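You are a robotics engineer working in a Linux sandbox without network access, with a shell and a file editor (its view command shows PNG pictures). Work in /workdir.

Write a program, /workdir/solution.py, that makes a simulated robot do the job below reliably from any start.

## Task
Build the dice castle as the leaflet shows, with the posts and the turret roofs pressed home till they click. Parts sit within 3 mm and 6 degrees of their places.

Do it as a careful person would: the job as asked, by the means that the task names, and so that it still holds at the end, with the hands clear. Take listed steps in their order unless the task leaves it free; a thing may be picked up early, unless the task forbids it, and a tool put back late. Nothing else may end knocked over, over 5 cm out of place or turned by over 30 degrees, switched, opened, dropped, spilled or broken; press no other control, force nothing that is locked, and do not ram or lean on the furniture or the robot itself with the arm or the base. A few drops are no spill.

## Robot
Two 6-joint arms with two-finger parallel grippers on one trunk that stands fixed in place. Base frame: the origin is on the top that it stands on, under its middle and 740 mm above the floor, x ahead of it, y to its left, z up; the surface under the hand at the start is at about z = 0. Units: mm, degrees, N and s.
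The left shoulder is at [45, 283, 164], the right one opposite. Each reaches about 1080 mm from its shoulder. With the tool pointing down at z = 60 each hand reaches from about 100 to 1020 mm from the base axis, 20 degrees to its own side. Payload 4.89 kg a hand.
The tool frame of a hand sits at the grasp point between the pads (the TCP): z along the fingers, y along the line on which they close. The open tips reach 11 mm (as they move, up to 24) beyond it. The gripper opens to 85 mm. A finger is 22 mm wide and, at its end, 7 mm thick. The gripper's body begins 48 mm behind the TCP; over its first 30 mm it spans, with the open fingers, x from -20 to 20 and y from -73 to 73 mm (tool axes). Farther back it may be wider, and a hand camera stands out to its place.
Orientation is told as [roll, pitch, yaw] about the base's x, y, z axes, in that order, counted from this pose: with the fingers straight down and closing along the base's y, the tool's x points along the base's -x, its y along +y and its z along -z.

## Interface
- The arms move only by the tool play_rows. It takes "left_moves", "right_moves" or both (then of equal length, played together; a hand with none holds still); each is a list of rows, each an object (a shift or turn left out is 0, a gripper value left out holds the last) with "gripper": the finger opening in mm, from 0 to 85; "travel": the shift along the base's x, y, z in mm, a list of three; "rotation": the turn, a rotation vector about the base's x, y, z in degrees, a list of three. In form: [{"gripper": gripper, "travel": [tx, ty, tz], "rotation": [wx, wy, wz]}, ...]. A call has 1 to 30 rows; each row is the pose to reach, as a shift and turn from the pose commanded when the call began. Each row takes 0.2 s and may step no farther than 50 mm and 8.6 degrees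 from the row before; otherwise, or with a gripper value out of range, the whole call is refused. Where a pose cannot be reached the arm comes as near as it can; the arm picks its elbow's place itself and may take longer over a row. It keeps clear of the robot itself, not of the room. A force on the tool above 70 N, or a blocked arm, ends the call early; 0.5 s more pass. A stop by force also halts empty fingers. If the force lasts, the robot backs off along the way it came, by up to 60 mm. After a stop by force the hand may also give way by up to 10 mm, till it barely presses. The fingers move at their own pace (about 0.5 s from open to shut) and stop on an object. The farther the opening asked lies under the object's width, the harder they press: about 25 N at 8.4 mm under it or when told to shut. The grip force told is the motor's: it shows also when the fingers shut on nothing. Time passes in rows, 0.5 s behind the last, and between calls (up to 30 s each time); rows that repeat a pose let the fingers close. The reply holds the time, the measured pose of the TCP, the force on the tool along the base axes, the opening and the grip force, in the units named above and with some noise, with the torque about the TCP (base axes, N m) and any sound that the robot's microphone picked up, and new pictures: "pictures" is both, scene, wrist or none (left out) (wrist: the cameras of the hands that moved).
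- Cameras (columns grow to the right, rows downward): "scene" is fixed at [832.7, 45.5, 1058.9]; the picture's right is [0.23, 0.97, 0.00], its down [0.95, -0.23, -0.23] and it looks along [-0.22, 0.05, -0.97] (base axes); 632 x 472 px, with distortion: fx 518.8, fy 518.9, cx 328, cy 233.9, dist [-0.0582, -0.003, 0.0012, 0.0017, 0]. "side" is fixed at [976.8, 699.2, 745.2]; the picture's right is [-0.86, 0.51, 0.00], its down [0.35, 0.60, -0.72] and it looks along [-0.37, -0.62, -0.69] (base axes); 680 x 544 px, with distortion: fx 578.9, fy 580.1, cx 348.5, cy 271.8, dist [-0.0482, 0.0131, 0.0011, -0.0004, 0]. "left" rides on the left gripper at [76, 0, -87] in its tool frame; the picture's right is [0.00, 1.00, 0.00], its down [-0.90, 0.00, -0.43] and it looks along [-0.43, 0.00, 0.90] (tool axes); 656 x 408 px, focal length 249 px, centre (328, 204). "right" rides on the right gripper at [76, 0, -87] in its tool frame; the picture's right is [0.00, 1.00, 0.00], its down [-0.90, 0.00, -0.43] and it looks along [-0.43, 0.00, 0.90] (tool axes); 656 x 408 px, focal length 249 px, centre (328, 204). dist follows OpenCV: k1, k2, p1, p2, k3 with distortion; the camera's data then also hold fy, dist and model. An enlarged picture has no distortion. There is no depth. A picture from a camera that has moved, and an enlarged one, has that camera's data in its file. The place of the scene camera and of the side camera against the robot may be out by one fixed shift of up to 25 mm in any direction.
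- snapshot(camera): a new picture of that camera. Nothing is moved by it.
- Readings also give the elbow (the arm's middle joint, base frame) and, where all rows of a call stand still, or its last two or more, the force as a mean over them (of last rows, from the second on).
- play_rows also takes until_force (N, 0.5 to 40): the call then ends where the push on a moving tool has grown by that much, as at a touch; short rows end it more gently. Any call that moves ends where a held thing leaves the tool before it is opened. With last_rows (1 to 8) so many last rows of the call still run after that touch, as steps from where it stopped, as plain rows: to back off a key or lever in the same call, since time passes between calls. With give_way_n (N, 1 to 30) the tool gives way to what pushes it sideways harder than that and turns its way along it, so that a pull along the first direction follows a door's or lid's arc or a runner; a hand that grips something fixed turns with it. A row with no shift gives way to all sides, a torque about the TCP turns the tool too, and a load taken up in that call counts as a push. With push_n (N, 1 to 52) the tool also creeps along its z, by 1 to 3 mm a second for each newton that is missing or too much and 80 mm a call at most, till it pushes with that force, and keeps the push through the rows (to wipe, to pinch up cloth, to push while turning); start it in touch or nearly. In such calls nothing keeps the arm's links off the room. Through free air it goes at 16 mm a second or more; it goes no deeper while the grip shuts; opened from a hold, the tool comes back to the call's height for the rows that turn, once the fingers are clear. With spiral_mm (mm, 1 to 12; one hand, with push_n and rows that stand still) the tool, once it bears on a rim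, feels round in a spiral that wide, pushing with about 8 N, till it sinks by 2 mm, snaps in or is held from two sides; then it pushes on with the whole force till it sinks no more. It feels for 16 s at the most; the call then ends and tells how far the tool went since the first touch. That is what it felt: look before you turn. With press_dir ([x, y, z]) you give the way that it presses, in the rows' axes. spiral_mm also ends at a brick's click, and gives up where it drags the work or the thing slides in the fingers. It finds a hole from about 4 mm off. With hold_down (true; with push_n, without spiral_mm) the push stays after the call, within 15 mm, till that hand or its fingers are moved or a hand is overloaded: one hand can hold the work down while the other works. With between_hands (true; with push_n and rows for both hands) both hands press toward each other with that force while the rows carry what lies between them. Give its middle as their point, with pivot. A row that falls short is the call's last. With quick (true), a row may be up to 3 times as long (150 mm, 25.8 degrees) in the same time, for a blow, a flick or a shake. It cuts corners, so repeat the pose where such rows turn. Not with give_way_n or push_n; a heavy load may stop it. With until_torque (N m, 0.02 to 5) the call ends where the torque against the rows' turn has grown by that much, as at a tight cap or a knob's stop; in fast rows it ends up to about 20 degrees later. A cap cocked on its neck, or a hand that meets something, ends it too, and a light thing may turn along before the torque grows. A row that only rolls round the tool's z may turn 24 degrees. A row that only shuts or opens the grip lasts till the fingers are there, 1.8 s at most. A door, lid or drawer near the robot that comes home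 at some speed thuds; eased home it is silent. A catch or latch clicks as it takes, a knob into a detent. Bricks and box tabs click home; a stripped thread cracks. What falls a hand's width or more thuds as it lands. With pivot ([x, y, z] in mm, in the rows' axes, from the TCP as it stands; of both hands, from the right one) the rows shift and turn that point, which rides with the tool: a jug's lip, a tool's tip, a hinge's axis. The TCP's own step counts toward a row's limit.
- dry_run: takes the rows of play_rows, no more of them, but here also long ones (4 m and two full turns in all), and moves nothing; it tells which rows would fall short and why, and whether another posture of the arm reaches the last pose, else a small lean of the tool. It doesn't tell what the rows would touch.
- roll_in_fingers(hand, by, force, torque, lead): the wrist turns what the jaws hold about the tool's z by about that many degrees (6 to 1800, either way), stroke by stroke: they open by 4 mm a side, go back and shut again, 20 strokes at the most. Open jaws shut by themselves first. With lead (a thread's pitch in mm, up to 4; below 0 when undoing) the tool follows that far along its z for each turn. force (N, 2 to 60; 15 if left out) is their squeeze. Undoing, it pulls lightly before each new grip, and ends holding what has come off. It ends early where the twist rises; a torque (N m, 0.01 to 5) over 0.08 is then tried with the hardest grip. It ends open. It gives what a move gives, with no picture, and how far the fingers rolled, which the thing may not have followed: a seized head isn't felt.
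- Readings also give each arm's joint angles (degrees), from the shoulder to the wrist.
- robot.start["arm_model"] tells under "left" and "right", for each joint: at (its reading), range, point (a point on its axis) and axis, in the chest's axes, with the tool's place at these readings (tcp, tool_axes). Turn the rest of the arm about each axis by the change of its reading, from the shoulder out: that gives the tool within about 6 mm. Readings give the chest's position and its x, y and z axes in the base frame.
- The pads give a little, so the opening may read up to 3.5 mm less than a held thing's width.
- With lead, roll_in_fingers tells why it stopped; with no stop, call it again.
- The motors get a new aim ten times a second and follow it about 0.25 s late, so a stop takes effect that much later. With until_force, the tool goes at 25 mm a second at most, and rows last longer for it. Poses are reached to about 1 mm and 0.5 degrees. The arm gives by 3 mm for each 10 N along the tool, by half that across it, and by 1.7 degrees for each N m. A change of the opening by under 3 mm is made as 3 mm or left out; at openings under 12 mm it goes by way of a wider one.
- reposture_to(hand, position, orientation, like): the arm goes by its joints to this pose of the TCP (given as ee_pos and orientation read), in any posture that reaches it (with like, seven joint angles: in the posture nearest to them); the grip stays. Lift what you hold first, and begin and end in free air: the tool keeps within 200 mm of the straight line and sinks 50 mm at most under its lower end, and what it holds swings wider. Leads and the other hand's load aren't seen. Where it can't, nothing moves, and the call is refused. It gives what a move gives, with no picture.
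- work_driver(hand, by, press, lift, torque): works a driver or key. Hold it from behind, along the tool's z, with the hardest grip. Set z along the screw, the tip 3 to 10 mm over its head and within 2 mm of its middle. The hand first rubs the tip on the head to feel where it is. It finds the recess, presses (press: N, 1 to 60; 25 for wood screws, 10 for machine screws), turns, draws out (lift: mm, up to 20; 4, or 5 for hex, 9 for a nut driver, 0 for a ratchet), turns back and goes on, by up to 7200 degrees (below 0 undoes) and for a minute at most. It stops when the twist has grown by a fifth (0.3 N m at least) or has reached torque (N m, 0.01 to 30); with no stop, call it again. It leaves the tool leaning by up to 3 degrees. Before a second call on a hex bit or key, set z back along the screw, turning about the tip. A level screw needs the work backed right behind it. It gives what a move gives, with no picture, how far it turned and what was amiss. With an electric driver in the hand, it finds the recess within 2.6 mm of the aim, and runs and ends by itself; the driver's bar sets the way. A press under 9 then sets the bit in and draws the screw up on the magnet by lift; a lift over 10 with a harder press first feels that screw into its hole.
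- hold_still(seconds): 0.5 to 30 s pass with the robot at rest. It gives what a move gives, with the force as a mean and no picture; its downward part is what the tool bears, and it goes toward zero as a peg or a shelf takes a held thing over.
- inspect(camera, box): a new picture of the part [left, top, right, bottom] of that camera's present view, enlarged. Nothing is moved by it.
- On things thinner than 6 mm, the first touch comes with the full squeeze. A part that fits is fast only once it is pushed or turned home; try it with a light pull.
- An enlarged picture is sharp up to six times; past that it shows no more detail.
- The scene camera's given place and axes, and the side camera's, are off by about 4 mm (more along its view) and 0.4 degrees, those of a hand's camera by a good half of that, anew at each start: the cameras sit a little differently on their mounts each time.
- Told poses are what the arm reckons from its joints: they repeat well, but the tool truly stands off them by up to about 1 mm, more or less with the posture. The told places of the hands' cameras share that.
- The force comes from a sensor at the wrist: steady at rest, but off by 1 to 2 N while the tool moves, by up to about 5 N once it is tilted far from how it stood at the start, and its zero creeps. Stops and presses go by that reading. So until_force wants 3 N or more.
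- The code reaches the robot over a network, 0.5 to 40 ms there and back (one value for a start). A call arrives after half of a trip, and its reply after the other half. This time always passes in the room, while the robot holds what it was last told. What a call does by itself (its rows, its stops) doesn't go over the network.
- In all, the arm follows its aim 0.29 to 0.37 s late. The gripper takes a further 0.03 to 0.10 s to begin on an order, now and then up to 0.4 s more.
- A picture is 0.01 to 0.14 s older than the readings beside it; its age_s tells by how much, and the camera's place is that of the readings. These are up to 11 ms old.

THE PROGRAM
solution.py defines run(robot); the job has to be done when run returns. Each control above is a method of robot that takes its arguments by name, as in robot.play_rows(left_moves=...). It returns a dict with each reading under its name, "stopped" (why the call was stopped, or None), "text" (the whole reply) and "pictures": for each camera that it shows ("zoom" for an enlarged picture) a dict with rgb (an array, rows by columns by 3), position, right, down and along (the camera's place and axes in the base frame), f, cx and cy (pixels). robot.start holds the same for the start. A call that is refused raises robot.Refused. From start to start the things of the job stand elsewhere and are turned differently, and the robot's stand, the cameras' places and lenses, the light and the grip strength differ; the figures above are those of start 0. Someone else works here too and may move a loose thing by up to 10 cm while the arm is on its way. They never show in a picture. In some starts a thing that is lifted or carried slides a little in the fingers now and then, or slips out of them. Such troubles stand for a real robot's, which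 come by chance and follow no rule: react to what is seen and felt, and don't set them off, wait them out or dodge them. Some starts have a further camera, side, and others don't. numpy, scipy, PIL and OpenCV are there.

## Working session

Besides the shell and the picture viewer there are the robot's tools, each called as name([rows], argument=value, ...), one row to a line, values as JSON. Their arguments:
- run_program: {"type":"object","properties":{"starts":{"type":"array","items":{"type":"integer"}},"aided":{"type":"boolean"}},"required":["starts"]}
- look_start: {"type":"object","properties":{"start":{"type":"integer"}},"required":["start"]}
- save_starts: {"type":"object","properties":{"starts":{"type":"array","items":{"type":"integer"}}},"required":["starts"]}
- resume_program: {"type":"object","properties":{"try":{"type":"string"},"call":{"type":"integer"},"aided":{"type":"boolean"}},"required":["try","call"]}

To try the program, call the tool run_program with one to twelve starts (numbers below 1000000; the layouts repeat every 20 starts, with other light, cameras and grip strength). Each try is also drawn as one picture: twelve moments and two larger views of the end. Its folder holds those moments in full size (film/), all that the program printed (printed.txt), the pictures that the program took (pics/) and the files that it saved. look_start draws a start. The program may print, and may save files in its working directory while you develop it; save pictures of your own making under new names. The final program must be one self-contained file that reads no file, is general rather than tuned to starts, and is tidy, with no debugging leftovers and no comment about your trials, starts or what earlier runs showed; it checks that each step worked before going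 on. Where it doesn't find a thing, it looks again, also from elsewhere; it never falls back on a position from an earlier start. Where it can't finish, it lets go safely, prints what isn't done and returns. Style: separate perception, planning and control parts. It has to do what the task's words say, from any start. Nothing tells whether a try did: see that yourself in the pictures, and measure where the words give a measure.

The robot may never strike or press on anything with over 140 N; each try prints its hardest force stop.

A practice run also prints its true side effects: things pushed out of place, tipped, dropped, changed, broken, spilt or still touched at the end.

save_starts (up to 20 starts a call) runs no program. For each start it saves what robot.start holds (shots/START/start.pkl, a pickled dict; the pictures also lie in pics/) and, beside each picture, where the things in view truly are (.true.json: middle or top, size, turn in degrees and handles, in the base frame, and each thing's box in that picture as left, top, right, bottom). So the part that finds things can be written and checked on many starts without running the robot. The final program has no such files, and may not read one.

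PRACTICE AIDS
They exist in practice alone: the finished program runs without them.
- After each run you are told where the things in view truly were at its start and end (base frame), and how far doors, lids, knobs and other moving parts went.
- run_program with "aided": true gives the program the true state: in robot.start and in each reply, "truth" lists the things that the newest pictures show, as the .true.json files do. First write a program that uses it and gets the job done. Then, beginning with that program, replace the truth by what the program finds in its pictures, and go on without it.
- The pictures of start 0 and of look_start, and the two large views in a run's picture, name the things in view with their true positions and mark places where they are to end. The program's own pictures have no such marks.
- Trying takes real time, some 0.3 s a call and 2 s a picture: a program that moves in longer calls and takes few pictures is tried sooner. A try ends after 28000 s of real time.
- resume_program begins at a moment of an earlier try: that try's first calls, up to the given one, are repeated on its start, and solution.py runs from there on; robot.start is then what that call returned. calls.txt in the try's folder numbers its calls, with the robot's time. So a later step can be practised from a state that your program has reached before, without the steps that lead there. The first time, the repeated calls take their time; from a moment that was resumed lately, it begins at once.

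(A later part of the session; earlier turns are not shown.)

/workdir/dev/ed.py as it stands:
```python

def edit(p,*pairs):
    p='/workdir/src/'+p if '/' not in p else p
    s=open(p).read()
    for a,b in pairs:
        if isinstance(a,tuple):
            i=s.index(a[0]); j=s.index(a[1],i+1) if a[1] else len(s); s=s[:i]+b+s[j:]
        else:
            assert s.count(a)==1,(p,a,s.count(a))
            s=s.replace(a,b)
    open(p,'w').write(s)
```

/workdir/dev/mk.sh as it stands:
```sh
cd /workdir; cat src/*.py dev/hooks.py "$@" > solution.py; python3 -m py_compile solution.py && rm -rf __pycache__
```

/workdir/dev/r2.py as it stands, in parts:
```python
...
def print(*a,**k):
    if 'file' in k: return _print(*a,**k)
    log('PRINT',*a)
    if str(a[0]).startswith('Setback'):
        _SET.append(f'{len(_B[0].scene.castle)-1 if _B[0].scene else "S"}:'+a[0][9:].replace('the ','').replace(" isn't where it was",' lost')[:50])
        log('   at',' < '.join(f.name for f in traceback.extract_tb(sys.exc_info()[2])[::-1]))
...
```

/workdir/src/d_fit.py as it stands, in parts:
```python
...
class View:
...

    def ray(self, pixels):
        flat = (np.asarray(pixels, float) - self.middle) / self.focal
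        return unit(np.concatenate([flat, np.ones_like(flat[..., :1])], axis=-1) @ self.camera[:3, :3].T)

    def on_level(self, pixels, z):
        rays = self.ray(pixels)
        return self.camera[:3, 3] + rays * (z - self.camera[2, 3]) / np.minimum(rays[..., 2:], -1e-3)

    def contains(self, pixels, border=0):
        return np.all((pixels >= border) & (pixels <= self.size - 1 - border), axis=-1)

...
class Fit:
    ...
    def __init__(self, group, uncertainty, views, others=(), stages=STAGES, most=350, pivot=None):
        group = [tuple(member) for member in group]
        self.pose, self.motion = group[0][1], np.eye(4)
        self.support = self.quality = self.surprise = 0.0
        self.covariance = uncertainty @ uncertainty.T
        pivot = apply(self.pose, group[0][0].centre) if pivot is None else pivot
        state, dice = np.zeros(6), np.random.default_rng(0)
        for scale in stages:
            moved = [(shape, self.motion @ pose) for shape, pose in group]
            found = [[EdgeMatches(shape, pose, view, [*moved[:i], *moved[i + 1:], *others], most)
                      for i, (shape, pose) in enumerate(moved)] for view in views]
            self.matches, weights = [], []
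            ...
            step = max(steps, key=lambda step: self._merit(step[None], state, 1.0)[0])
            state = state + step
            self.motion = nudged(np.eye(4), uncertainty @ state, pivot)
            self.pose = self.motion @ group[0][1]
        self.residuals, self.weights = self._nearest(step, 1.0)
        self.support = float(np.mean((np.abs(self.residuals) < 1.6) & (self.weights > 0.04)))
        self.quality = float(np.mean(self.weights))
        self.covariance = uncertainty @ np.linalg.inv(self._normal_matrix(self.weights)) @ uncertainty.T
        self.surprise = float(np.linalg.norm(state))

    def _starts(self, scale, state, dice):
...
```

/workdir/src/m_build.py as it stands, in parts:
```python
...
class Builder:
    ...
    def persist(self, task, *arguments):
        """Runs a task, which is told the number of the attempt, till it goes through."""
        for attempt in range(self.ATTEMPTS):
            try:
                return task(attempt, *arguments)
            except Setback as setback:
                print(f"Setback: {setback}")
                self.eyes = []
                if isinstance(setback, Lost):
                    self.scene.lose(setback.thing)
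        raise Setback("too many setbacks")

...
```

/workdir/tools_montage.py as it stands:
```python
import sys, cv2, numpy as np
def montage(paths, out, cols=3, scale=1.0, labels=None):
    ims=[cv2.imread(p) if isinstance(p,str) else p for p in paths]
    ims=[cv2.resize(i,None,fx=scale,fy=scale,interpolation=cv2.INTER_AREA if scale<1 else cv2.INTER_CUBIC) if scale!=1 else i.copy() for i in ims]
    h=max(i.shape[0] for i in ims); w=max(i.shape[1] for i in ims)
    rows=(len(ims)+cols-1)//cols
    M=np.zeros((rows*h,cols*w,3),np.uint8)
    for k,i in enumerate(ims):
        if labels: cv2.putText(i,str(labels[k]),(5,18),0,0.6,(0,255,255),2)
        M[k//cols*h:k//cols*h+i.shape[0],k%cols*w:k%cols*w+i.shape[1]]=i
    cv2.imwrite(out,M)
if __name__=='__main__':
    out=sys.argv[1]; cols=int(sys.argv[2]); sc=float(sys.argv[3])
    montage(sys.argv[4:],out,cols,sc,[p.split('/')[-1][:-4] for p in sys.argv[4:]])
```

run_program(starts=[81,68,69,70,71,73,74], aided=true)

```text
start 81: the simulator could not run this start; take another

start 68: the program ran to its end; ended at 1225 s after 547 calls; force stops 0; side effects: none; picture: runs/036_start68/film.png
truly, at the start (base frame, mm): dice ramp middle [578.0, -106.0, 26.0], turned 90.0 degrees; battlement ring middle [622.0, 1.0, 19.0], turned -102.0 degrees; gate wall middle [501.0, 325.0, 56.0], turned 90.0 degrees; plain wall middle [501.0, 425.0, 56.0], turned 90.0 degrees; window wall middle [530.0, 509.0, 62.0], turned -180.0 degrees; window wall middle [530.0, 569.0, 62.0], turned -180.0 degrees; orange baffle middle [634.0, 325.0, 46.0], turned 90.0 degrees; yellow baffle middle [631.0, 435.0, 58.0], turned 90.0 degrees; banner middle [730.0, 335.0, 44.0], turned 90.0 degrees; banner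 middle [730.0, 435.0, 44.0], turned 90.0 degrees; corner post middle [500.0, 55.0, 71.0], turned 90.0 degrees; corner post middle [500.0, -10.0, 71.0], turned 90.0 degrees; corner post middle [500.0, -75.0, 71.0], turned 90.0 degrees; corner post middle [500.0, -140.0, 71.0], turned 90.0 degrees; turret roof middle [638.0, -95.0, 14.0], turned -179.0 degrees; turret roof middle [730.0, -5.0, 23.0], turned 90.0 degrees
truly, at the end (base frame, mm): dice ramp middle [583.0, 185.0, 29.0], turned 90.0 degrees; battlement ring middle [583.0, 185.0, 145.0], turned -90.0 degrees; gate wall middle [619.0, 184.0, 70.0], turned 90.0 degrees; plain wall middle [547.0, 185.0, 70.0], turned 90.0 degrees; window wall middle [584.0, 221.0, 76.0], turned -180.0 degrees; window wall middle [583.0, 149.0, 76.0], turned 180.0 degrees; orange baffle middle [603.0, 185.0, 98.0], turned 90.0 degrees; yellow baffle middle [563.0, 185.0, 109.0], turned 90.0 degrees; banner middle [715.0, 138.0, 58.0], turned 89.0 degrees; banner middle [715.0, 231.0, 58.0], turned 91.0 degrees; corner post middle [619.0, 149.0, 75.0], turned 90.0 degrees; corner post middle [547.0, 149.0, 75.0], turned 89.0 degrees; corner post middle [619.0, 221.0, 75.0], turned 90.0 degrees; corner post middle [547.0, 221.0, 75.0], turned 90.0 degrees; turret roof middle [619.0, 149.0, 167.0], turned -71.0 degrees; turret roof middle [547.0, 150.0, 167.0], turned 89.0 degrees
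BUILT clicks 8 ['0:ramp lost', '15:roof lost']

start 69: the program ran to its end; ended at 1330 s after 559 calls; force stops 0; side effects: none; picture: runs/036_start69/film.png
truly, at the start (base frame, mm): dice ramp middle [583.0, -174.0, 26.0], turned -50.0 degrees; battlement ring middle [588.0, -28.0, 19.0], turned 121.0 degrees; gate wall middle [501.0, 275.0, 56.0], turned 90.0 degrees; plain wall middle [501.0, 375.0, 56.0], turned 90.0 degrees; window wall middle [530.0, 459.0, 62.0], turned -180.0 degrees; window wall middle [530.0, 519.0, 62.0], turned -180.0 degrees; orange baffle middle [651.0, 512.0, 24.0], turned 86.0 degrees; yellow baffle middle [631.0, 385.0, 58.0], turned 90.0 degrees; banner middle [730.0, 285.0, 44.0], turned 90.0 degrees; banner middle [730.0, 385.0, 44.0], turned 90.0 degrees; corner post middle [500.0, 5.0, 71.0], turned 90.0 degrees; corner post middle [500.0, -60.0, 71.0], turned 90.0 degrees; corner post middle [500.0, -125.0, 71.0], turned 90.0 degrees; corner post middle [500.0, -190.0, 71.0], turned 90.0 degrees; turret roof middle [716.0, -51.0, 14.0], turned -24.0 degrees; turret roof middle [690.0, -173.0, 14.0], turned -77.0 degrees
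truly, at the end (base frame, mm): dice ramp middle [583.0, 134.0, 29.0], turned 90.0 degrees; battlement ring middle [583.0, 134.0, 145.0], turned 90.0 degrees; gate wall middle [619.0, 135.0, 70.0], turned 90.0 degrees; plain wall middle [547.0, 135.0, 70.0], turned 90.0 degrees; window wall middle [584.0, 99.0, 76.0], turned -179.0 degrees; window wall middle [584.0, 171.0, 76.0], turned -180.0 degrees; orange baffle middle [602.0, 135.0, 98.0], turned 90.0 degrees; yellow baffle middle [564.0, 134.0, 109.0], turned 90.0 degrees; banner middle [715.0, 88.0, 58.0], turned 89.0 degrees; banner middle [715.0, 182.0, 58.0], turned 90.0 degrees; corner post middle [547.0, 99.0, 75.0], turned 91.0 degrees; corner post middle [547.0, 171.0, 75.0], turned 91.0 degrees; corner post middle [619.0, 171.0, 75.0], turned 90.0 degrees; corner post middle [619.0, 99.0, 75.0], turned 90.0 degrees; turret roof middle [619.0, 99.0, 167.0], turned -37.0 degrees; turret roof middle [547.0, 170.0, 167.0], turned 159.0 degrees
BUILT clicks 8 []

start 70: the program ran to its end; ended at 1211 s after 529 calls; force stops 0; side effects: none; picture: runs/036_start70/film.png
truly, at the start (base frame, mm): dice ramp middle [615.0, -165.0, 26.0], turned 90.0 degrees; battlement ring middle [618.0, -2.0, 19.0], turned -113.0 degrees; gate wall middle [501.0, 275.0, 56.0], turned 90.0 degrees; plain wall middle [501.0, 375.0, 56.0], turned 90.0 degrees; window wall middle [530.0, 459.0, 62.0], turned -180.0 degrees; window wall middle [530.0, 519.0, 62.0], turned -180.0 degrees; orange baffle middle [634.0, 275.0, 46.0], turned 90.0 degrees; yellow baffle middle [631.0, 385.0, 58.0], turned 90.0 degrees; banner middle [730.0, 285.0, 44.0], turned 90.0 degrees; banner middle [730.0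, 385.0, 44.0], turned 90.0 degrees; corner post middle [500.0, 5.0, 71.0], turned 90.0 degrees; corner post middle [500.0, -60.0, 71.0], turned 90.0 degrees; corner post middle [500.0, -125.0, 71.0], turned 90.0 degrees; corner post middle [500.0, -190.0, 71.0], turned 90.0 degrees; turret roof middle [662.0, -164.0, 14.0], turned -166.0 degrees; turret roof middle [496.0, 85.0, 14.0], turned 42.0 degrees
truly, at the end (base frame, mm): dice ramp middle [582.0, 136.0, 29.0], turned 90.0 degrees; battlement ring middle [583.0, 136.0, 145.0], turned 180.0 degrees; gate wall middle [619.0, 136.0, 70.0], turned 90.0 degrees; plain wall middle [547.0, 135.0, 70.0], turned 90.0 degrees; window wall middle [583.0, 172.0, 76.0], turned -180.0 degrees; window wall middle [583.0, 99.0, 76.0], turned -180.0 degrees; orange baffle middle [602.0, 135.0, 98.0], turned 90.0 degrees; yellow baffle middle [563.0, 135.0, 109.0], turned 90.0 degrees; banner middle [715.0, 88.0, 58.0], turned 90.0 degrees; banner middle [715.0, 182.0, 58.0], turned 90.0 degrees; corner post middle [619.0, 171.0, 75.0], turned 90.0 degrees; corner post middle [547.0, 171.0, 75.0], turned 88.0 degrees; corner post middle [547.0, 99.0, 75.0], turned 88.0 degrees; corner post middle [619.0, 99.0, 75.0], turned 90.0 degrees; turret roof middle [547.0, 100.0, 167.0], turned -149.0 degrees; turret roof middle [619.0, 172.0, 167.0], turned -100.0 degrees
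BUILT clicks 8 []

start 71: the program ran to its end; ended at 1484 s after 692 calls; force stops 0; side effects: none; picture: runs/036_start71/film.png
truly, at the start (base frame, mm): dice ramp middle [397.0, -250.0, 20.0], turned 152.0 degrees; battlement ring middle [626.0, -164.0, 19.0], turned -149.0 degrees; gate wall middle [501.0, 175.0, 56.0], turned 90.0 degrees; plain wall middle [501.0, 275.0, 56.0], turned 90.0 degrees; window wall middle [530.0, 359.0, 62.0], turned -180.0 degrees; window wall middle [530.0, 419.0, 62.0], turned -180.0 degrees; orange baffle middle [674.0, 414.0, 24.0], turned 92.0 degrees; yellow baffle middle [631.0, 285.0, 58.0], turned 90.0 degrees; banner middle [730.0, 185.0, 44.0], turned 90.0 degrees; banner middle [730.0, 285.0, 44.0], turned 90.0 degrees; corner post middle [500.0, -95.0, 71.0], turned 90.0 degrees; corner post middle [500.0, -160.0, 71.0], turned 90.0 degrees; corner post middle [500.0, -225.0, 71.0], turned 90.0 degrees; corner post middle [500.0, -290.0, 71.0], turned 90.0 degrees; turret roof middle [468.0, -49.0, 14.0], turned 139.0 degrees; turret roof middle [419.0, -126.0, 8.0], turned 21.0 degrees
truly, at the end (base frame, mm): dice ramp middle [584.0, 35.0, 29.0], turned 90.0 degrees; battlement ring middle [585.0, 35.0, 145.0], turned 180.0 degrees; gate wall middle [620.0, 36.0, 70.0], turned 90.0 degrees; plain wall middle [548.0, 35.0, 70.0], turned 90.0 degrees; window wall middle [584.0, -1.0, 76.0], turned -180.0 degrees; window wall middle [584.0, 71.0, 76.0], turned -179.0 degrees; orange baffle middle [603.0, 36.0, 98.0], turned 90.0 degrees; yellow baffle middle [564.0, 35.0, 109.0], turned 90.0 degrees; banner middle [716.0, 82.0, 58.0], turned 90.0 degrees; banner middle [716.0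, -12.0, 58.0], turned 90.0 degrees; corner post middle [548.0, 71.0, 75.0], turned 90.0 degrees; corner post middle [620.0, -1.0, 75.0], turned 90.0 degrees; corner post middle [620.0, 71.0, 75.0], turned 90.0 degrees; corner post middle [548.0, -1.0, 75.0], turned 88.0 degrees; turret roof middle [549.0, 71.0, 167.0], turned 109.0 degrees; turret roof middle [621.0, 71.0, 167.0], turned 150.0 degrees
BUILT clicks 8 []

start 73: the program ran to its end; ended at 1435 s after 620 calls; force stops 0; side effects: none; picture: runs/036_start73/film.png
truly, at the start (base frame, mm): dice ramp middle [408.0, -223.0, 20.0], turned 158.0 degrees; battlement ring middle [603.0, -147.0, 19.0], turned 112.0 degrees; gate wall middle [501.0, 175.0, 56.0], turned 90.0 degrees; plain wall middle [501.0, 275.0, 56.0], turned 90.0 degrees; window wall middle [530.0, 359.0, 62.0], turned -180.0 degrees; window wall middle [530.0, 419.0, 62.0], turned -180.0 degrees; orange baffle middle [739.0, 369.0, 24.0], turned 29.0 degrees; yellow baffle middle [631.0, 285.0, 58.0], turned 90.0 degrees; banner middle [730.0, 185.0, 44.0], turned 90.0 degrees; banner middle [730.0, 285.0, 44.0], turned 90.0 degrees; corner post middle [500.0, -95.0, 71.0], turned 90.0 degrees; corner post middle [500.0, -160.0, 71.0], turned 90.0 degrees; corner post middle [500.0, -225.0, 71.0], turned 90.0 degrees; corner post middle [500.0, -290.0, 71.0], turned 90.0 degrees; turret roof middle [659.0, -251.0, 14.0], turned -157.0 degrees; turret roof middle [506.0, 8.0, 14.0], turned 87.0 degrees
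truly, at the end (base frame, mm): dice ramp middle [584.0, 35.0, 29.0], turned 90.0 degrees; battlement ring middle [584.0, 35.0, 145.0], turned 90.0 degrees; gate wall middle [619.0, 35.0, 70.0], turned 90.0 degrees; plain wall middle [548.0, 35.0, 70.0], turned 90.0 degrees; window wall middle [584.0, -1.0, 76.0], turned -180.0 degrees; window wall middle [584.0, 71.0, 76.0], turned -180.0 degrees; orange baffle middle [603.0, 35.0, 98.0], turned 90.0 degrees; yellow baffle middle [564.0, 35.0, 109.0], turned 90.0 degrees; banner middle [715.0, 82.0, 58.0], turned 90.0 degrees; banner middle [716.0, -12.0, 58.0], turned 90.0 degrees; corner post middle [547.0, -1.0, 75.0], turned 89.0 degrees; corner post middle [547.0, 71.0, 75.0], turned 90.0 degrees; corner post middle [619.0, 71.0, 75.0], turned 90.0 degrees; corner post middle [619.0, -1.0, 75.0], turned 90.0 degrees; turret roof middle [547.0, -1.0, 167.0], turned -131.0 degrees; turret roof middle [620.0, 71.0, 167.0], turned 174.0 degrees
BUILT clicks 8 []

start 74: the program ran to its end; ended at 1279 s after 549 calls; force stops 0; side effects: none; picture: runs/036_start74/film.png
truly, at the start (base frame, mm): dice ramp middle [716.0, -195.0, 26.0], turned -91.0 degrees; battlement ring middle [403.0, -199.0, 16.0], turned -72.0 degrees; gate wall middle [501.0, 175.0, 56.0], turned 90.0 degrees; plain wall middle [501.0, 275.0, 56.0], turned 90.0 degrees; window wall middle [530.0, 359.0, 62.0], turned -180.0 degrees; window wall middle [530.0, 419.0, 62.0], turned -180.0 degrees; orange baffle middle [612.0, 354.0, 27.0], turned 6.0 degrees; yellow baffle middle [631.0, 285.0, 58.0], turned 90.0 degrees; banner middle [730.0, 185.0, 44.0], turned 90.0 degrees; banner middle [730.0, 285.0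, 44.0], turned 90.0 degrees; corner post middle [500.0, -95.0, 71.0], turned 90.0 degrees; corner post middle [500.0, -160.0, 71.0], turned 90.0 degrees; corner post middle [500.0, -225.0, 71.0], turned 90.0 degrees; corner post middle [500.0, -290.0, 71.0], turned 90.0 degrees; turret roof middle [498.0, 16.0, 14.0], turned 177.0 degrees; turret roof middle [535.0, -243.0, 14.0], turned -74.0 degrees
truly, at the end (base frame, mm): dice ramp middle [583.0, 36.0, 29.0], turned 90.0 degrees; battlement ring middle [584.0, 35.0, 145.0], turned 0.0 degrees; gate wall middle [619.0, 36.0, 70.0], turned 90.0 degrees; plain wall middle [547.0, 35.0, 70.0], turned 90.0 degrees; window wall middle [583.0, -1.0, 76.0], turned -180.0 degrees; window wall middle [584.0, 71.0, 76.0], turned -180.0 degrees; orange baffle middle [602.0, 35.0, 98.0], turned 90.0 degrees; yellow baffle middle [564.0, 35.0, 109.0], turned 90.0 degrees; banner middle [715.0, 82.0, 58.0], turned 91.0 degrees; banner middle [715.0, -12.0, 58.0], turned 90.0 degrees; corner post middle [547.0, -1.0, 75.0], turned 89.0 degrees; corner post middle [619.0, 71.0, 75.0], turned 89.0 degrees; corner post middle [619.0, -1.0, 75.0], turned 90.0 degrees; corner post middle [547.0, 71.0, 75.0], turned 90.0 degrees; turret roof middle [620.0, 71.0, 167.0], turned 71.0 degrees; turret roof middle [620.0, -1.0, 167.0], turned -50.0 degrees
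BUILT clicks 8 []
```

```bash
cd /workdir; for r in runs/036_start*; do echo "$r pops $(grep -c 'pop' $r/log.txt) leant $(grep -c leant $r/log.txt)"; done 2>/dev/null; ls pics | head -60 | tr '\n' ' '; ls runs | head -12 | tr '\n' ' '; du -sh runs; df -h . | tail -1
```

```text
runs/036_start68 pops 2 leant 0
runs/036_start69 pops 2 leant 0
runs/036_start70 pops 1 leant 0
runs/036_start71 pops 8 leant 0
runs/036_start73 pops 5 leant 0
runs/036_start74 pops 0 leant 0
002_start10 003_start10 004_start10 005_start10 006_start10 007_start0 007_start14 007_start18 007_start2 007_start3 007_start8 008_start0 6.2G	runs
/dev/vda        252G  7.7G   74G  10% /
```

```bash
cd /workdir; ls runs/002_start10 runs/002_start10/pics | head -40 | tr '\n' ' '; ls *.png /tmp/*.png /tmp/*.jpg 2>/dev/null | grep -i -E "leaf|lf" | head; cat runs/002_start10/calls.txt | head -20 | cut -c1-120
```

```text
runs/002_start10: calls.txt film film.png pics printed.txt solution.py  runs/002_start10/pics: 000_left.json 000_left.png 000_right.json 000_right.png 000_scene.json 000_scene.png 000_side.json 000_side.png 001_zoom.json 001_zoom.png 002_zoom.json 002_zoom.png 003_zoom.json 003_zoom.png 004_zoom.json 004_zoom.png 005_zoom.json 005_zoom.png 006_zoom.json 006_zoom.png 007_zoom.json 007_zoom.png 1 0.0 s inspect
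2 0.1 s inspect
3 0.1 s inspect
4 0.1 s inspect
5 0.1 s inspect
6 0.1 s inspect
7 0.1 s inspect
```

```bash
cd /workdir; python3 tools_montage.py /tmp/m.png 3 0.5 runs/002_start10/pics/00[1-7]_zoom.png; python3 -c "
from PIL import Image; print(Image.open('/tmp/m.png').size)"
```

```text
(948, 708)
```

View /tmp/m.png

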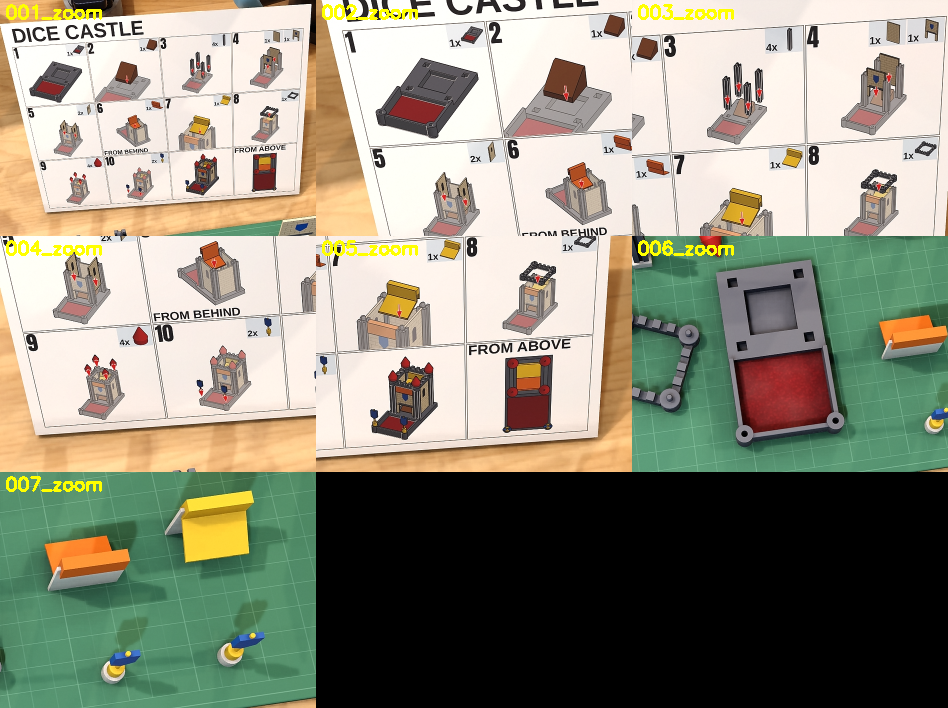

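```bash
cd /workdir; cat > /tmp/e.py <<'EOF'
exec(open('/workdir/dev/ed.py').read())
edit('m_build.py',
('''            except Setback as setback:
''','''            except (Setback, ValueError, cv2.error) as setback:     # the latter where pictures give too little to fit
'''))
EOF
python3 /tmp/e.py; cat src/*.py > solution.py; awk 'length>120{print FILENAME":"FNR": "length}' solution.py; python3 -m pyflakes solution.py 2>&1 | head; python3 - <<'EOF'
import ast,re
s=open('/workdir/solution.py').read(); t=ast.parse(s)
names=[n.name for n in ast.walk(t) if isinstance(n,(ast.FunctionDef,ast.ClassDef))]
names+=[x.id for n in t.body if isinstance(n,ast.Assign) for tg in n.targets for x in ast.walk(tg) if isinstance(x,ast.Name)]
print([n for n in set(names) if len(re.findall(r'\b'+n+r'\b',s))<2])
attrs={n.attr for n in ast.walk(t) if isinstance(n,ast.Attribute) and isinstance(n.ctx,ast.Store)}
loads={n.attr for n in ast.walk(t) if isinstance(n,ast.Attribute) and isinstance(n.ctx,ast.Load)}
print(attrs-loads)
EOF
wc -l solution.py
```

```text
python3.13: No module named pyflakes
['on_level', '__iter__']
{'surprise'}
2595 solution.py
```

```bash
cd /workdir; grep -n "surprise\|on_level" dev/trace.py dev/r2.py dev/drop.py | cut -c1-100; cat > /tmp/e.py <<'EOF'
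exec(open('/workdir/dev/ed.py').read())
edit('d_fit.py',
(('    def on_level(self, pixels, z):','    def contains('),''),
('self.support = self.quality = self.surprise = 0.0','self.support = self.quality = 0.0'),
('        self.surprise = float(np.linalg.norm(state))\n',''))
EOF
python3 /tmp/e.py; grep -n "\.ray(" src/*.py dev/trace.py | cut -c1-100
```

```text
(no output)
```

```bash
cd /workdir; cat > /tmp/e.py <<'EOF'
exec(open('/workdir/dev/ed.py').read())
edit('d_fit.py',(('    def ray(self, pixels):','    def contains('),''))
EOF
python3 /tmp/e.py; cat src/*.py > solution.py; python3 - <<'EOF'
import ast,re,builtins,symtable
s=open('/workdir/solution.py').read(); t=ast.parse(s)
names=[n.name for n in ast.walk(t) if isinstance(n,(ast.FunctionDef,ast.ClassDef))]
loads={n.attr for n in ast.walk(t) if isinstance(n,ast.Attribute)}|{n.id for n in ast.walk(t) if isinstance(n,ast.Name) and isinstance(n.ctx,ast.Load)}
print('unused',[n for n in set(names) if n not in loads])
top=symtable.symtable(s,'s','exec'); g={x.get_name() for x in top.get_symbols() if x.is_assigned() or x.is_imported() or x.is_namespace()}
def walk(tb):
    for x in tb.get_symbols():
        if x.is_global() and x.is_referenced() and x.get_name() not in g and not hasattr(builtins,x.get_name()): print('undefined',x.get_name(),tb.get_name())
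        if tb.get_type()=='function' and x.is_local() and not x.is_referenced() and not any(x.get_name() in [y.get_name() for y in c.get_symbols()] for c in tb.get_children()) and x.get_name() not in('_','self') and not x.get_name().startswith('.'): print('unused local',x.get_name(),tb.get_name())
    for c in tb.get_children(): walk(c)
walk(top); print([n for n in g if n not in loads])
EOF
cp solution.py dev/final_v1.py
```

```text
unused ['__iter__', 'run']
unused local ys slab
unused local half square
unused local x square
unused local y square
unused local z square
unused local x lathe
unused local y lathe
unused local sides lathe
unused local rib post_shape
unused local foot sheet
unused local top sheet
unused local paint baffle_shape
unused local total __init__
unused local others __init__
unused local most __init__
unused local moved __init__
unused local view __init__
unused local layer paint_layers
unused local axes merits
unused local total probes
unused local is_on_mat usual_rests
unused local pose misses
unused local cameras misses
unused local step between
unused local side parking_places
unused local centre __init__
unused local touch push_along
unused local body push_along
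unused local bodies meeting_pose
unused local hand meeting_pose
unused local hold meeting_pose
unused local origin play
unused local path _rows
unused local leg _rows
unused local travel nudge
unused local without things
unused local elevation look_round
unused local azimuth look_round
unused local pictures _overview
unused local empty can_fit
unused local around castle_views
unused local attempt secure
unused local attempt clear_hands
unused local attempt lambda
['run']
```

run_program(starts=[75,76,77,78,79,80])

```text
start 75: the program ran to its end; ended at 443 s after 178 calls; force stops 0; side effects: tower post1 is still touched; picture: runs/037_start75/film.png
truly, at the start (base frame, mm): dice ramp middle [569.0, -262.0, 26.0], turned 11.0 degrees; battlement ring middle [620.0, -105.0, 19.0], turned -98.0 degrees; gate wall middle [501.0, 175.0, 56.0], turned 90.0 degrees; plain wall middle [501.0, 275.0, 56.0], turned 90.0 degrees; window wall middle [530.0, 359.0, 62.0], turned -180.0 degrees; window wall middle [530.0, 419.0, 62.0], turned -180.0 degrees; orange baffle middle [634.0, 175.0, 46.0], turned 90.0 degrees; yellow baffle middle [631.0, 285.0, 58.0], turned 90.0 degrees; banner middle [730.0, 185.0, 44.0], turned 90.0 degrees; banner middle [730.0, 285.0, 44.0], turned 90.0 degrees; corner post middle [500.0, -95.0, 71.0], turned 90.0 degrees; corner post middle [500.0, -160.0, 71.0], turned 90.0 degrees; corner post middle [500.0, -225.0, 71.0], turned 90.0 degrees; corner post middle [500.0, -290.0, 71.0], turned 90.0 degrees; turret roof middle [700.0, -156.0, 14.0], turned 68.0 degrees; turret roof middle [678.0, -270.0, 14.0], turned 73.0 degrees
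truly, at the end (base frame, mm): dice ramp middle [584.0, 36.0, 29.0], turned 90.0 degrees; battlement ring middle [620.0, -105.0, 19.0], turned -97.0 degrees; gate wall middle [502.0, 175.0, 56.0], turned 90.0 degrees; plain wall middle [502.0, 275.0, 56.0], turned 90.0 degrees; window wall middle [530.0, 358.0, 62.0], turned -180.0 degrees; window wall middle [530.0, 418.0, 62.0], turned -180.0 degrees; orange baffle middle [634.0, 175.0, 46.0], turned 90.0 degrees; yellow baffle middle [631.0, 285.0, 58.0], turned 90.0 degrees; banner middle [730.0, 185.0, 44.0], turned 90.0 degrees; banner middle [730.0, 285.0, 44.0], turned 90.0 degrees; corner post middle [547.0, 71.0, 75.0], turned 90.0 degrees; corner post middle [619.0, 0.0, 112.0], turned 1.0 degrees; corner post middle [547.0, -1.0, 75.0], turned 90.0 degrees; corner post middle [500.0, -290.0, 71.0], turned 90.0 degrees; turret roof middle [700.0, -156.0, 14.0], turned 68.0 degrees; turret roof middle [678.0, -270.0, 14.0], turned 73.0 degrees
Setback: the post isn't where it was
Setback: the post isn't where it was
Setback: the post is upside down
Setback: there is no place to put the post down
Setback: there is no place to put the post down
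Setback: there is no place to put the post down
Setback: there is no place to put the post down
Setback: there is no place to put the post down
Setback: there is no place to put the post down
Setback: there is no place to put the post down
Setback: there is no place to put the post down
Setback: there is no place to put the post down
Not done: post, post, plain wall, gate wall, window wall, window wall, orange baffle, yellow baffle, ring, roof, roof, roof, roof, banner, banner
Setback: there is no place to put the post down
Setback: there is no place to put the post down
Setback: there is no place to put the post down
Setback: there is no place to put the post down
Setback: there is no place to put the post down
Setback: there is no place to put the post down
Setback: there is no place to put the post down
Setback: there is no place to put the post down
Setback: there is no place to put the post down
Setback: there is no place to put the post down
Setback: there is no place to put the post down
Setback: there is no place to put the post down
The hands could not be cleared.

start 76: the program ran to its end; ended at 1153 s after 539 calls; force stops 0; side effects: none; picture: runs/037_start76/film.png
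truly, at the start (base frame, mm): dice ramp middle [460.0, -37.0, 26.0], turned 66.0 degrees; battlement ring middle [627.0, -180.0, 19.0], turned 71.0 degrees; gate wall middle [501.0, 175.0, 56.0], turned 90.0 degrees; plain wall middle [501.0, 275.0, 56.0], turned 90.0 degrees; window wall middle [530.0, 359.0, 62.0], turned -180.0 degrees; window wall middle [530.0, 419.0, 62.0], turned -180.0 degrees; orange baffle middle [634.0, 175.0, 46.0], turned 90.0 degrees; yellow baffle middle [631.0, 285.0, 58.0], turned 90.0 degrees; banner middle [730.0, 185.0, 44.0], turned 90.0 degrees; banner middle [730.0, 285.0, 44.0], turned 90.0 degrees; corner post middle [500.0, -95.0, 71.0], turned 90.0 degrees; corner post middle [500.0, -160.0, 71.0], turned 90.0 degrees; corner post middle [500.0, -225.0, 71.0], turned 90.0 degrees; corner post middle [500.0, -290.0, 71.0], turned 90.0 degrees; turret roof middle [423.0, -136.0, 8.0], turned 15.0 degrees; turret roof middle [525.0, -58.0, 14.0], turned 167.0 degrees
truly, at the end (base frame, mm): dice ramp middle [583.0, 35.0, 29.0], turned 90.0 degrees; battlement ring middle [583.0, 35.0, 145.0], turned 90.0 degrees; gate wall middle [619.0, 35.0, 70.0], turned 90.0 degrees; plain wall middle [548.0, 35.0, 70.0], turned 90.0 degrees; window wall middle [584.0, 71.0, 76.0], turned -180.0 degrees; window wall middle [583.0, -1.0, 76.0], turned -180.0 degrees; orange baffle middle [603.0, 35.0, 98.0], turned 90.0 degrees; yellow baffle middle [564.0, 35.0, 109.0], turned 90.0 degrees; banner middle [715.0, 82.0, 58.0], turned 91.0 degrees; banner middle [715.0, -13.0, 58.0], turned 90.0 degrees; corner post middle [547.0, 71.0, 75.0], turned 90.0 degrees; corner post middle [619.0, -1.0, 75.0], turned 90.0 degrees; corner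 post middle [619.0, 71.0, 75.0], turned 89.0 degrees; corner post middle [547.0, -1.0, 75.0], turned 89.0 degrees; turret roof middle [548.0, 72.0, 167.0], turned 79.0 degrees; turret roof middle [619.0, -1.0, 167.0], turned -33.0 degrees
Setback: no free way for the right arm
The castle is built.

start 77: the program ran to its end; ended at 1231 s after 539 calls; force stops 0; side effects: none; picture: runs/037_start77/film.png
truly, at the start (base frame, mm): dice ramp middle [645.0, -232.0, 26.0], turned -146.0 degrees; battlement ring middle [631.0, -91.0, 19.0], turned 6.0 degrees; gate wall middle [501.0, 175.0, 56.0], turned 90.0 degrees; plain wall middle [501.0, 275.0, 56.0], turned 90.0 degrees; window wall middle [530.0, 359.0, 62.0], turned -180.0 degrees; window wall middle [530.0, 417.0, 61.0], turned -180.0 degrees; orange baffle middle [601.0, 441.0, 24.0], turned -70.0 degrees; yellow baffle middle [631.0, 285.0, 58.0], turned 90.0 degrees; banner middle [730.0, 185.0, 44.0], turned 90.0 degrees; banner middle [730.0, 285.0, 44.0], turned 90.0 degrees; corner post middle [500.0, -95.0, 71.0], turned 90.0 degrees; corner post middle [500.0, -160.0, 71.0], turned 90.0 degrees; corner post middle [500.0, -225.0, 71.0], turned 90.0 degrees; corner post middle [500.0, -290.0, 71.0], turned 90.0 degrees; turret roof middle [541.0, -53.0, 14.0], turned -118.0 degrees; turret roof middle [486.0, 4.0, 14.0], turned 58.0 degrees
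truly, at the end (base frame, mm): dice ramp middle [584.0, 35.0, 29.0], turned 90.0 degrees; battlement ring middle [583.0, 35.0, 145.0], turned 0.0 degrees; gate wall middle [619.0, 35.0, 70.0], turned 90.0 degrees; plain wall middle [548.0, 34.0, 70.0], turned 90.0 degrees; window wall middle [583.0, -1.0, 76.0], turned 180.0 degrees; window wall middle [584.0, 71.0, 76.0], turned -179.0 degrees; orange baffle middle [603.0, 35.0, 98.0], turned 90.0 degrees; yellow baffle middle [564.0, 35.0, 109.0], turned 90.0 degrees; banner middle [715.0, 82.0, 58.0], turned 90.0 degrees; banner middle [715.0, -12.0, 58.0], turned 90.0 degrees; corner post middle [547.0, 71.0, 75.0], turned 89.0 degrees; corner post middle [547.0, -1.0, 75.0], turned 90.0 degrees; corner post middle [620.0, 71.0, 75.0], turned 90.0 degrees; corner post middle [620.0, -1.0, 75.0], turned 90.0 degrees; turret roof middle [619.0, -1.0, 167.0], turned -35.0 degrees; turret roof middle [620.0, 71.0, 167.0], turned 50.0 degrees
The castle is built.

start 78: the program ran to its end; ended at 1561 s after 648 calls; force stops 0; side effects: none; picture: runs/037_start78/film.png
truly, at the start (base frame, mm): dice ramp middle [645.0, -277.0, 26.0], turned 3.0 degrees; battlement ring middle [420.0, -243.0, 16.0], turned -80.0 degrees; gate wall middle [501.0, 175.0, 56.0], turned 90.0 degrees; plain wall middle [501.0, 275.0, 56.0], turned 90.0 degrees; window wall middle [530.0, 359.0, 62.0], turned -180.0 degrees; window wall middle [529.0, 420.0, 62.0], turned -180.0 degrees; orange baffle middle [601.0, 418.0, 26.0], turned -85.0 degrees; yellow baffle middle [631.0, 285.0, 58.0], turned 90.0 degrees; banner middle [730.0, 185.0, 44.0], turned 90.0 degrees; banner middle [730.0, 285.0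, 44.0], turned 90.0 degrees; corner post middle [500.0, -95.0, 71.0], turned 90.0 degrees; corner post middle [500.0, -160.0, 71.0], turned 90.0 degrees; corner post middle [500.0, -225.0, 71.0], turned 90.0 degrees; corner post middle [500.0, -290.0, 71.0], turned 90.0 degrees; turret roof middle [643.0, -56.0, 14.0], turned 24.0 degrees; turret roof middle [462.0, 6.0, 14.0], turned 80.0 degrees
truly, at the end (base frame, mm): dice ramp middle [583.0, 35.0, 29.0], turned 90.0 degrees; battlement ring middle [583.0, 35.0, 145.0], turned 0.0 degrees; gate wall middle [619.0, 36.0, 70.0], turned 90.0 degrees; plain wall middle [547.0, 35.0, 70.0], turned 90.0 degrees; window wall middle [583.0, -1.0, 76.0], turned -179.0 degrees; window wall middle [583.0, 71.0, 76.0], turned -180.0 degrees; orange baffle middle [602.0, 35.0, 98.0], turned 90.0 degrees; yellow baffle middle [563.0, 35.0, 109.0], turned 90.0 degrees; banner middle [715.0, 82.0, 58.0], turned 90.0 degrees; banner middle [715.0, -12.0, 58.0], turned 90.0 degrees; corner post middle [547.0, -1.0, 75.0], turned 90.0 degrees; corner post middle [547.0, 71.0, 75.0], turned 90.0 degrees; corner post middle [619.0, 71.0, 75.0], turned 90.0 degrees; corner post middle [619.0, -1.0, 75.0], turned 90.0 degrees; turret roof middle [547.0, 71.0, 167.0], turned -155.0 degrees; turret roof middle [619.0, 71.0, 167.0], turned 48.0 degrees
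Setback: the plain wall isn't where it was
Setback: the plain wall isn't where it was
The castle is built.

start 79: the program ran to its end; ended at 1571 s after 661 calls; force stops 0; side effects: none; picture: runs/037_start79/film.png
truly, at the start (base frame, mm): dice ramp middle [595.0, -181.0, 26.0], turned 57.0 degrees; battlement ring middle [594.0, -67.0, 19.0], turned 0.0 degrees; gate wall middle [501.0, 275.0, 56.0], turned 90.0 degrees; plain wall middle [501.0, 375.0, 56.0], turned 90.0 degrees; window wall middle [530.0, 459.0, 62.0], turned -180.0 degrees; window wall middle [530.0, 519.0, 62.0], turned -180.0 degrees; orange baffle middle [634.0, 275.0, 46.0], turned 90.0 degrees; yellow baffle middle [631.0, 385.0, 58.0], turned 90.0 degrees; banner middle [730.0, 285.0, 44.0], turned 90.0 degrees; banner middle [730.0, 385.0, 44.0], turned 90.0 degrees; corner post middle [500.0, 5.0, 71.0], turned 90.0 degrees; corner post middle [500.0, -60.0, 71.0], turned 90.0 degrees; corner post middle [500.0, -125.0, 71.0], turned 90.0 degrees; corner post middle [500.0, -190.0, 71.0], turned 90.0 degrees; turret roof middle [671.0, -158.0, 14.0], turned 62.0 degrees; turret roof middle [444.0, -102.0, 8.0], turned 52.0 degrees
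truly, at the end (base frame, mm): dice ramp middle [583.0, 135.0, 29.0], turned 90.0 degrees; battlement ring middle [584.0, 135.0, 145.0], turned 0.0 degrees; gate wall middle [619.0, 134.0, 70.0], turned 90.0 degrees; plain wall middle [547.0, 134.0, 70.0], turned 90.0 degrees; window wall middle [583.0, 99.0, 76.0], turned 180.0 degrees; window wall middle [583.0, 171.0, 76.0], turned 180.0 degrees; orange baffle middle [603.0, 135.0, 98.0], turned 90.0 degrees; yellow baffle middle [564.0, 135.0, 109.0], turned 90.0 degrees; banner middle [716.0, 182.0, 58.0], turned 90.0 degrees; banner middle [715.0, 88.0, 58.0], turned 90.0 degrees; corner post middle [619.0, 171.0, 75.0], turned 90.0 degrees; corner post middle [547.0, 99.0, 75.0], turned 90.0 degrees; corner post middle [547.0, 171.0, 75.0], turned 89.0 degrees; corner post middle [619.0, 99.0, 75.0], turned 91.0 degrees; turret roof middle [620.0, 171.0, 167.0], turned 26.0 degrees; turret roof middle [620.0, 99.0, 167.0], turned 131.0 degrees
Setback: the plain wall isn't where it was
Setback: the plain wall isn't where it was
Setback: the roof isn't where it was
The castle is built.

start 80: the program ran to its end; ended at 1740 s after 782 calls; force stops 0; side effects: none; picture: runs/037_start80/film.png
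truly, at the start (base frame, mm): dice ramp middle [434.0, -144.0, 23.0], turned 9.0 degrees; battlement ring middle [401.0, -250.0, 16.0], turned 13.0 degrees; gate wall middle [501.0, 175.0, 56.0], turned 90.0 degrees; plain wall middle [501.0, 275.0, 56.0], turned 90.0 degrees; window wall middle [530.0, 359.0, 62.0], turned -180.0 degrees; window wall middle [530.0, 419.0, 62.0], turned -180.0 degrees; orange baffle middle [652.0, 442.0, 24.0], turned 105.0 degrees; yellow baffle middle [631.0, 285.0, 58.0], turned 90.0 degrees; banner middle [730.0, 185.0, 44.0], turned 90.0 degrees; banner middle [730.0, 285.0, 44.0], turned 90.0 degrees; corner post middle [500.0, -95.0, 71.0], turned 90.0 degrees; corner post middle [500.0, -160.0, 71.0], turned 90.0 degrees; corner post middle [500.0, -225.0, 71.0], turned 90.0 degrees; corner post middle [500.0, -290.0, 71.0], turned 90.0 degrees; turret roof middle [500.0, 29.0, 14.0], turned 161.0 degrees; turret roof middle [735.0, -108.0, 14.0], turned 115.0 degrees
truly, at the end (base frame, mm): dice ramp middle [583.0, 35.0, 29.0], turned 89.0 degrees; battlement ring middle [584.0, 35.0, 145.0], turned 0.0 degrees; gate wall middle [619.0, 35.0, 70.0], turned 90.0 degrees; plain wall middle [547.0, 35.0, 70.0], turned 90.0 degrees; window wall middle [583.0, 71.0, 76.0], turned 180.0 degrees; window wall middle [583.0, -1.0, 76.0], turned 180.0 degrees; orange baffle middle [602.0, 36.0, 98.0], turned 90.0 degrees; yellow baffle middle [564.0, 35.0, 109.0], turned 90.0 degrees; banner middle [715.0, -12.0, 58.0], turned 90.0 degrees; banner middle [716.0, 82.0, 58.0], turned 91.0 degrees; corner post middle [547.0, 71.0, 75.0], turned 89.0 degrees; corner post middle [547.0, -1.0, 75.0], turned 89.0 degrees; corner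 post middle [619.0, 71.0, 75.0], turned 89.0 degrees; corner post middle [619.0, -1.0, 75.0], turned 90.0 degrees; turret roof middle [620.0, -1.0, 167.0], turned -116.0 degrees; turret roof middle [548.0, 71.0, 167.0], turned -104.0 degrees
Setback: the plain wall isn't where it was
Setback: the gate wall isn't where it was
Setback: the right arm was stopped: stopped in row 1 (right hand): the held thing left the tool; the commanded pose is now the measured one
Setback: the roof isn't where it was
Setback: the roof isn't where it was
Setback: the roof isn't seen in the fingers
Setback: the roof isn't seen in the fingers
Setback: the roof isn't seen in the fingers
Setback: the roof isn't seen in the fingers
Setback: the castle has shifted
Setback: the roof doesn't go back to where it was
Setback: the roof isn't seen in the fingers
Setback: the roof isn't seen in the fingers
Setback: the roof isn't seen in the fingers
Setback: the roof isn't seen in the fingers
Setback: the roof isn't where it was
The castle is built.
```

View /workdir/runs/037_start75/film.png

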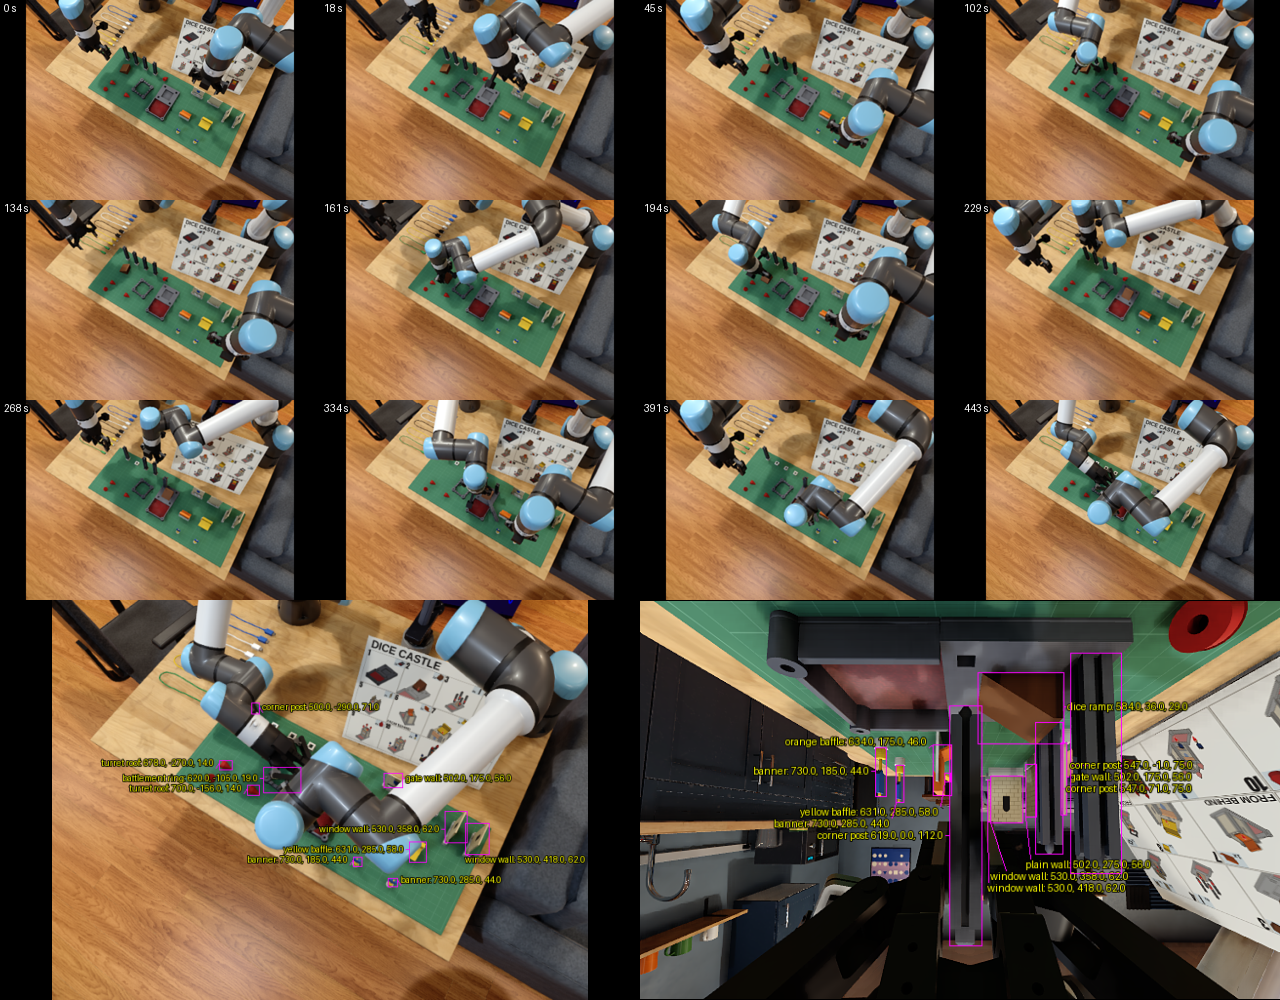

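```bash
cd /workdir; sed -n '105,180p' runs/037_start75/calls.txt | cut -c1-110 | awk '{printf "%s; ", $0}'; ls runs/037_start75/pics | tail -24 | grep png | tr '\n' ' '; sh dev/mk.sh dev/trace.py dev/r2.py
```

```text
105 272.5 s play_rows; 106 273.7 s play_rows; 107 278.0 s play_rows; 108 282.7 s play_rows; 109 282.7 s inspect; 110 282.7 s inspect; 111 284.5 s play_rows; 112 284.6 s inspect; 113 284.6 s inspect; 114 288.1 s play_rows; 115 289.3 s play_rows; 116 290.6 s play_rows; 117 291.8 s play_rows; 118 293.1 s play_rows; 119 294.3 s play_rows; 120 295.6 s play_rows; 121 296.8 s play_rows; 122 298.1 s play_rows; 123 299.3 s play_rows; 124 301.0 s play_rows; 125 302.4 s play_rows; 126 302.4 s inspect; 127 302.5 s inspect; 128 307.6 s play_rows; 129 311.0 s play_rows; 130 311.1 s inspect; 131 312.4 s play_rows; 132 315.5 s play_rows; 133 316.8 s play_rows; 134 318.0 s play_rows; 135 319.7 s play_rows; 136 323.2 s play_rows; 137 325.9 s play_rows; 138 329.6 s play_rows; 139 333.8 s play_rows; 140 333.9 s inspect; 141 333.9 s inspect; 142 338.6 s play_rows; 143 342.3 s play_rows; 144 345.4 s play_rows; 145 345.4 s inspect; 146 345.4 s inspect; 147 348.8 s play_rows; 148 351.7 s play_rows; 149 351.7 s inspect; 150 351.7 s inspect; 151 354.8 s play_rows; 152 354.8 s inspect; 153 359.9 s play_rows; 154 359.9 s inspect; 155 362.4 s play_rows; 156 366.9 s play_rows; 157 371.3 s play_rows; 158 371.3 s inspect; 159 384.2 s play_rows; 160 387.4 s play_rows; 161 387.4 s inspect; 162 391.5 s play_rows; 163 391.5 s inspect; 164 395.3 s play_rows; 165 398.9 s play_rows; 166 398.9 s inspect; 167 413.0 s play_rows; 168 418.3 s play_rows; 169 418.3 s inspect; 170 419.7 s play_rows; 171 422.8 s play_rows; 172 424.1 s play_rows; 173 425.3 s play_rows; 174 430.9 s play_rows; 175 435.9 s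 play_rows; 176 443.3 s play_rows; 177 443.3 s inspect; 178 443.3 s inspect; 175_zoom.png 179_zoom.png 180_zoom.png 182_zoom.png 184_zoom.png 189_zoom.png 192_zoom.png 195_zoom.png 198_zoom.png 202_zoom.png 211_zoom.png 212_zoom.png 
```

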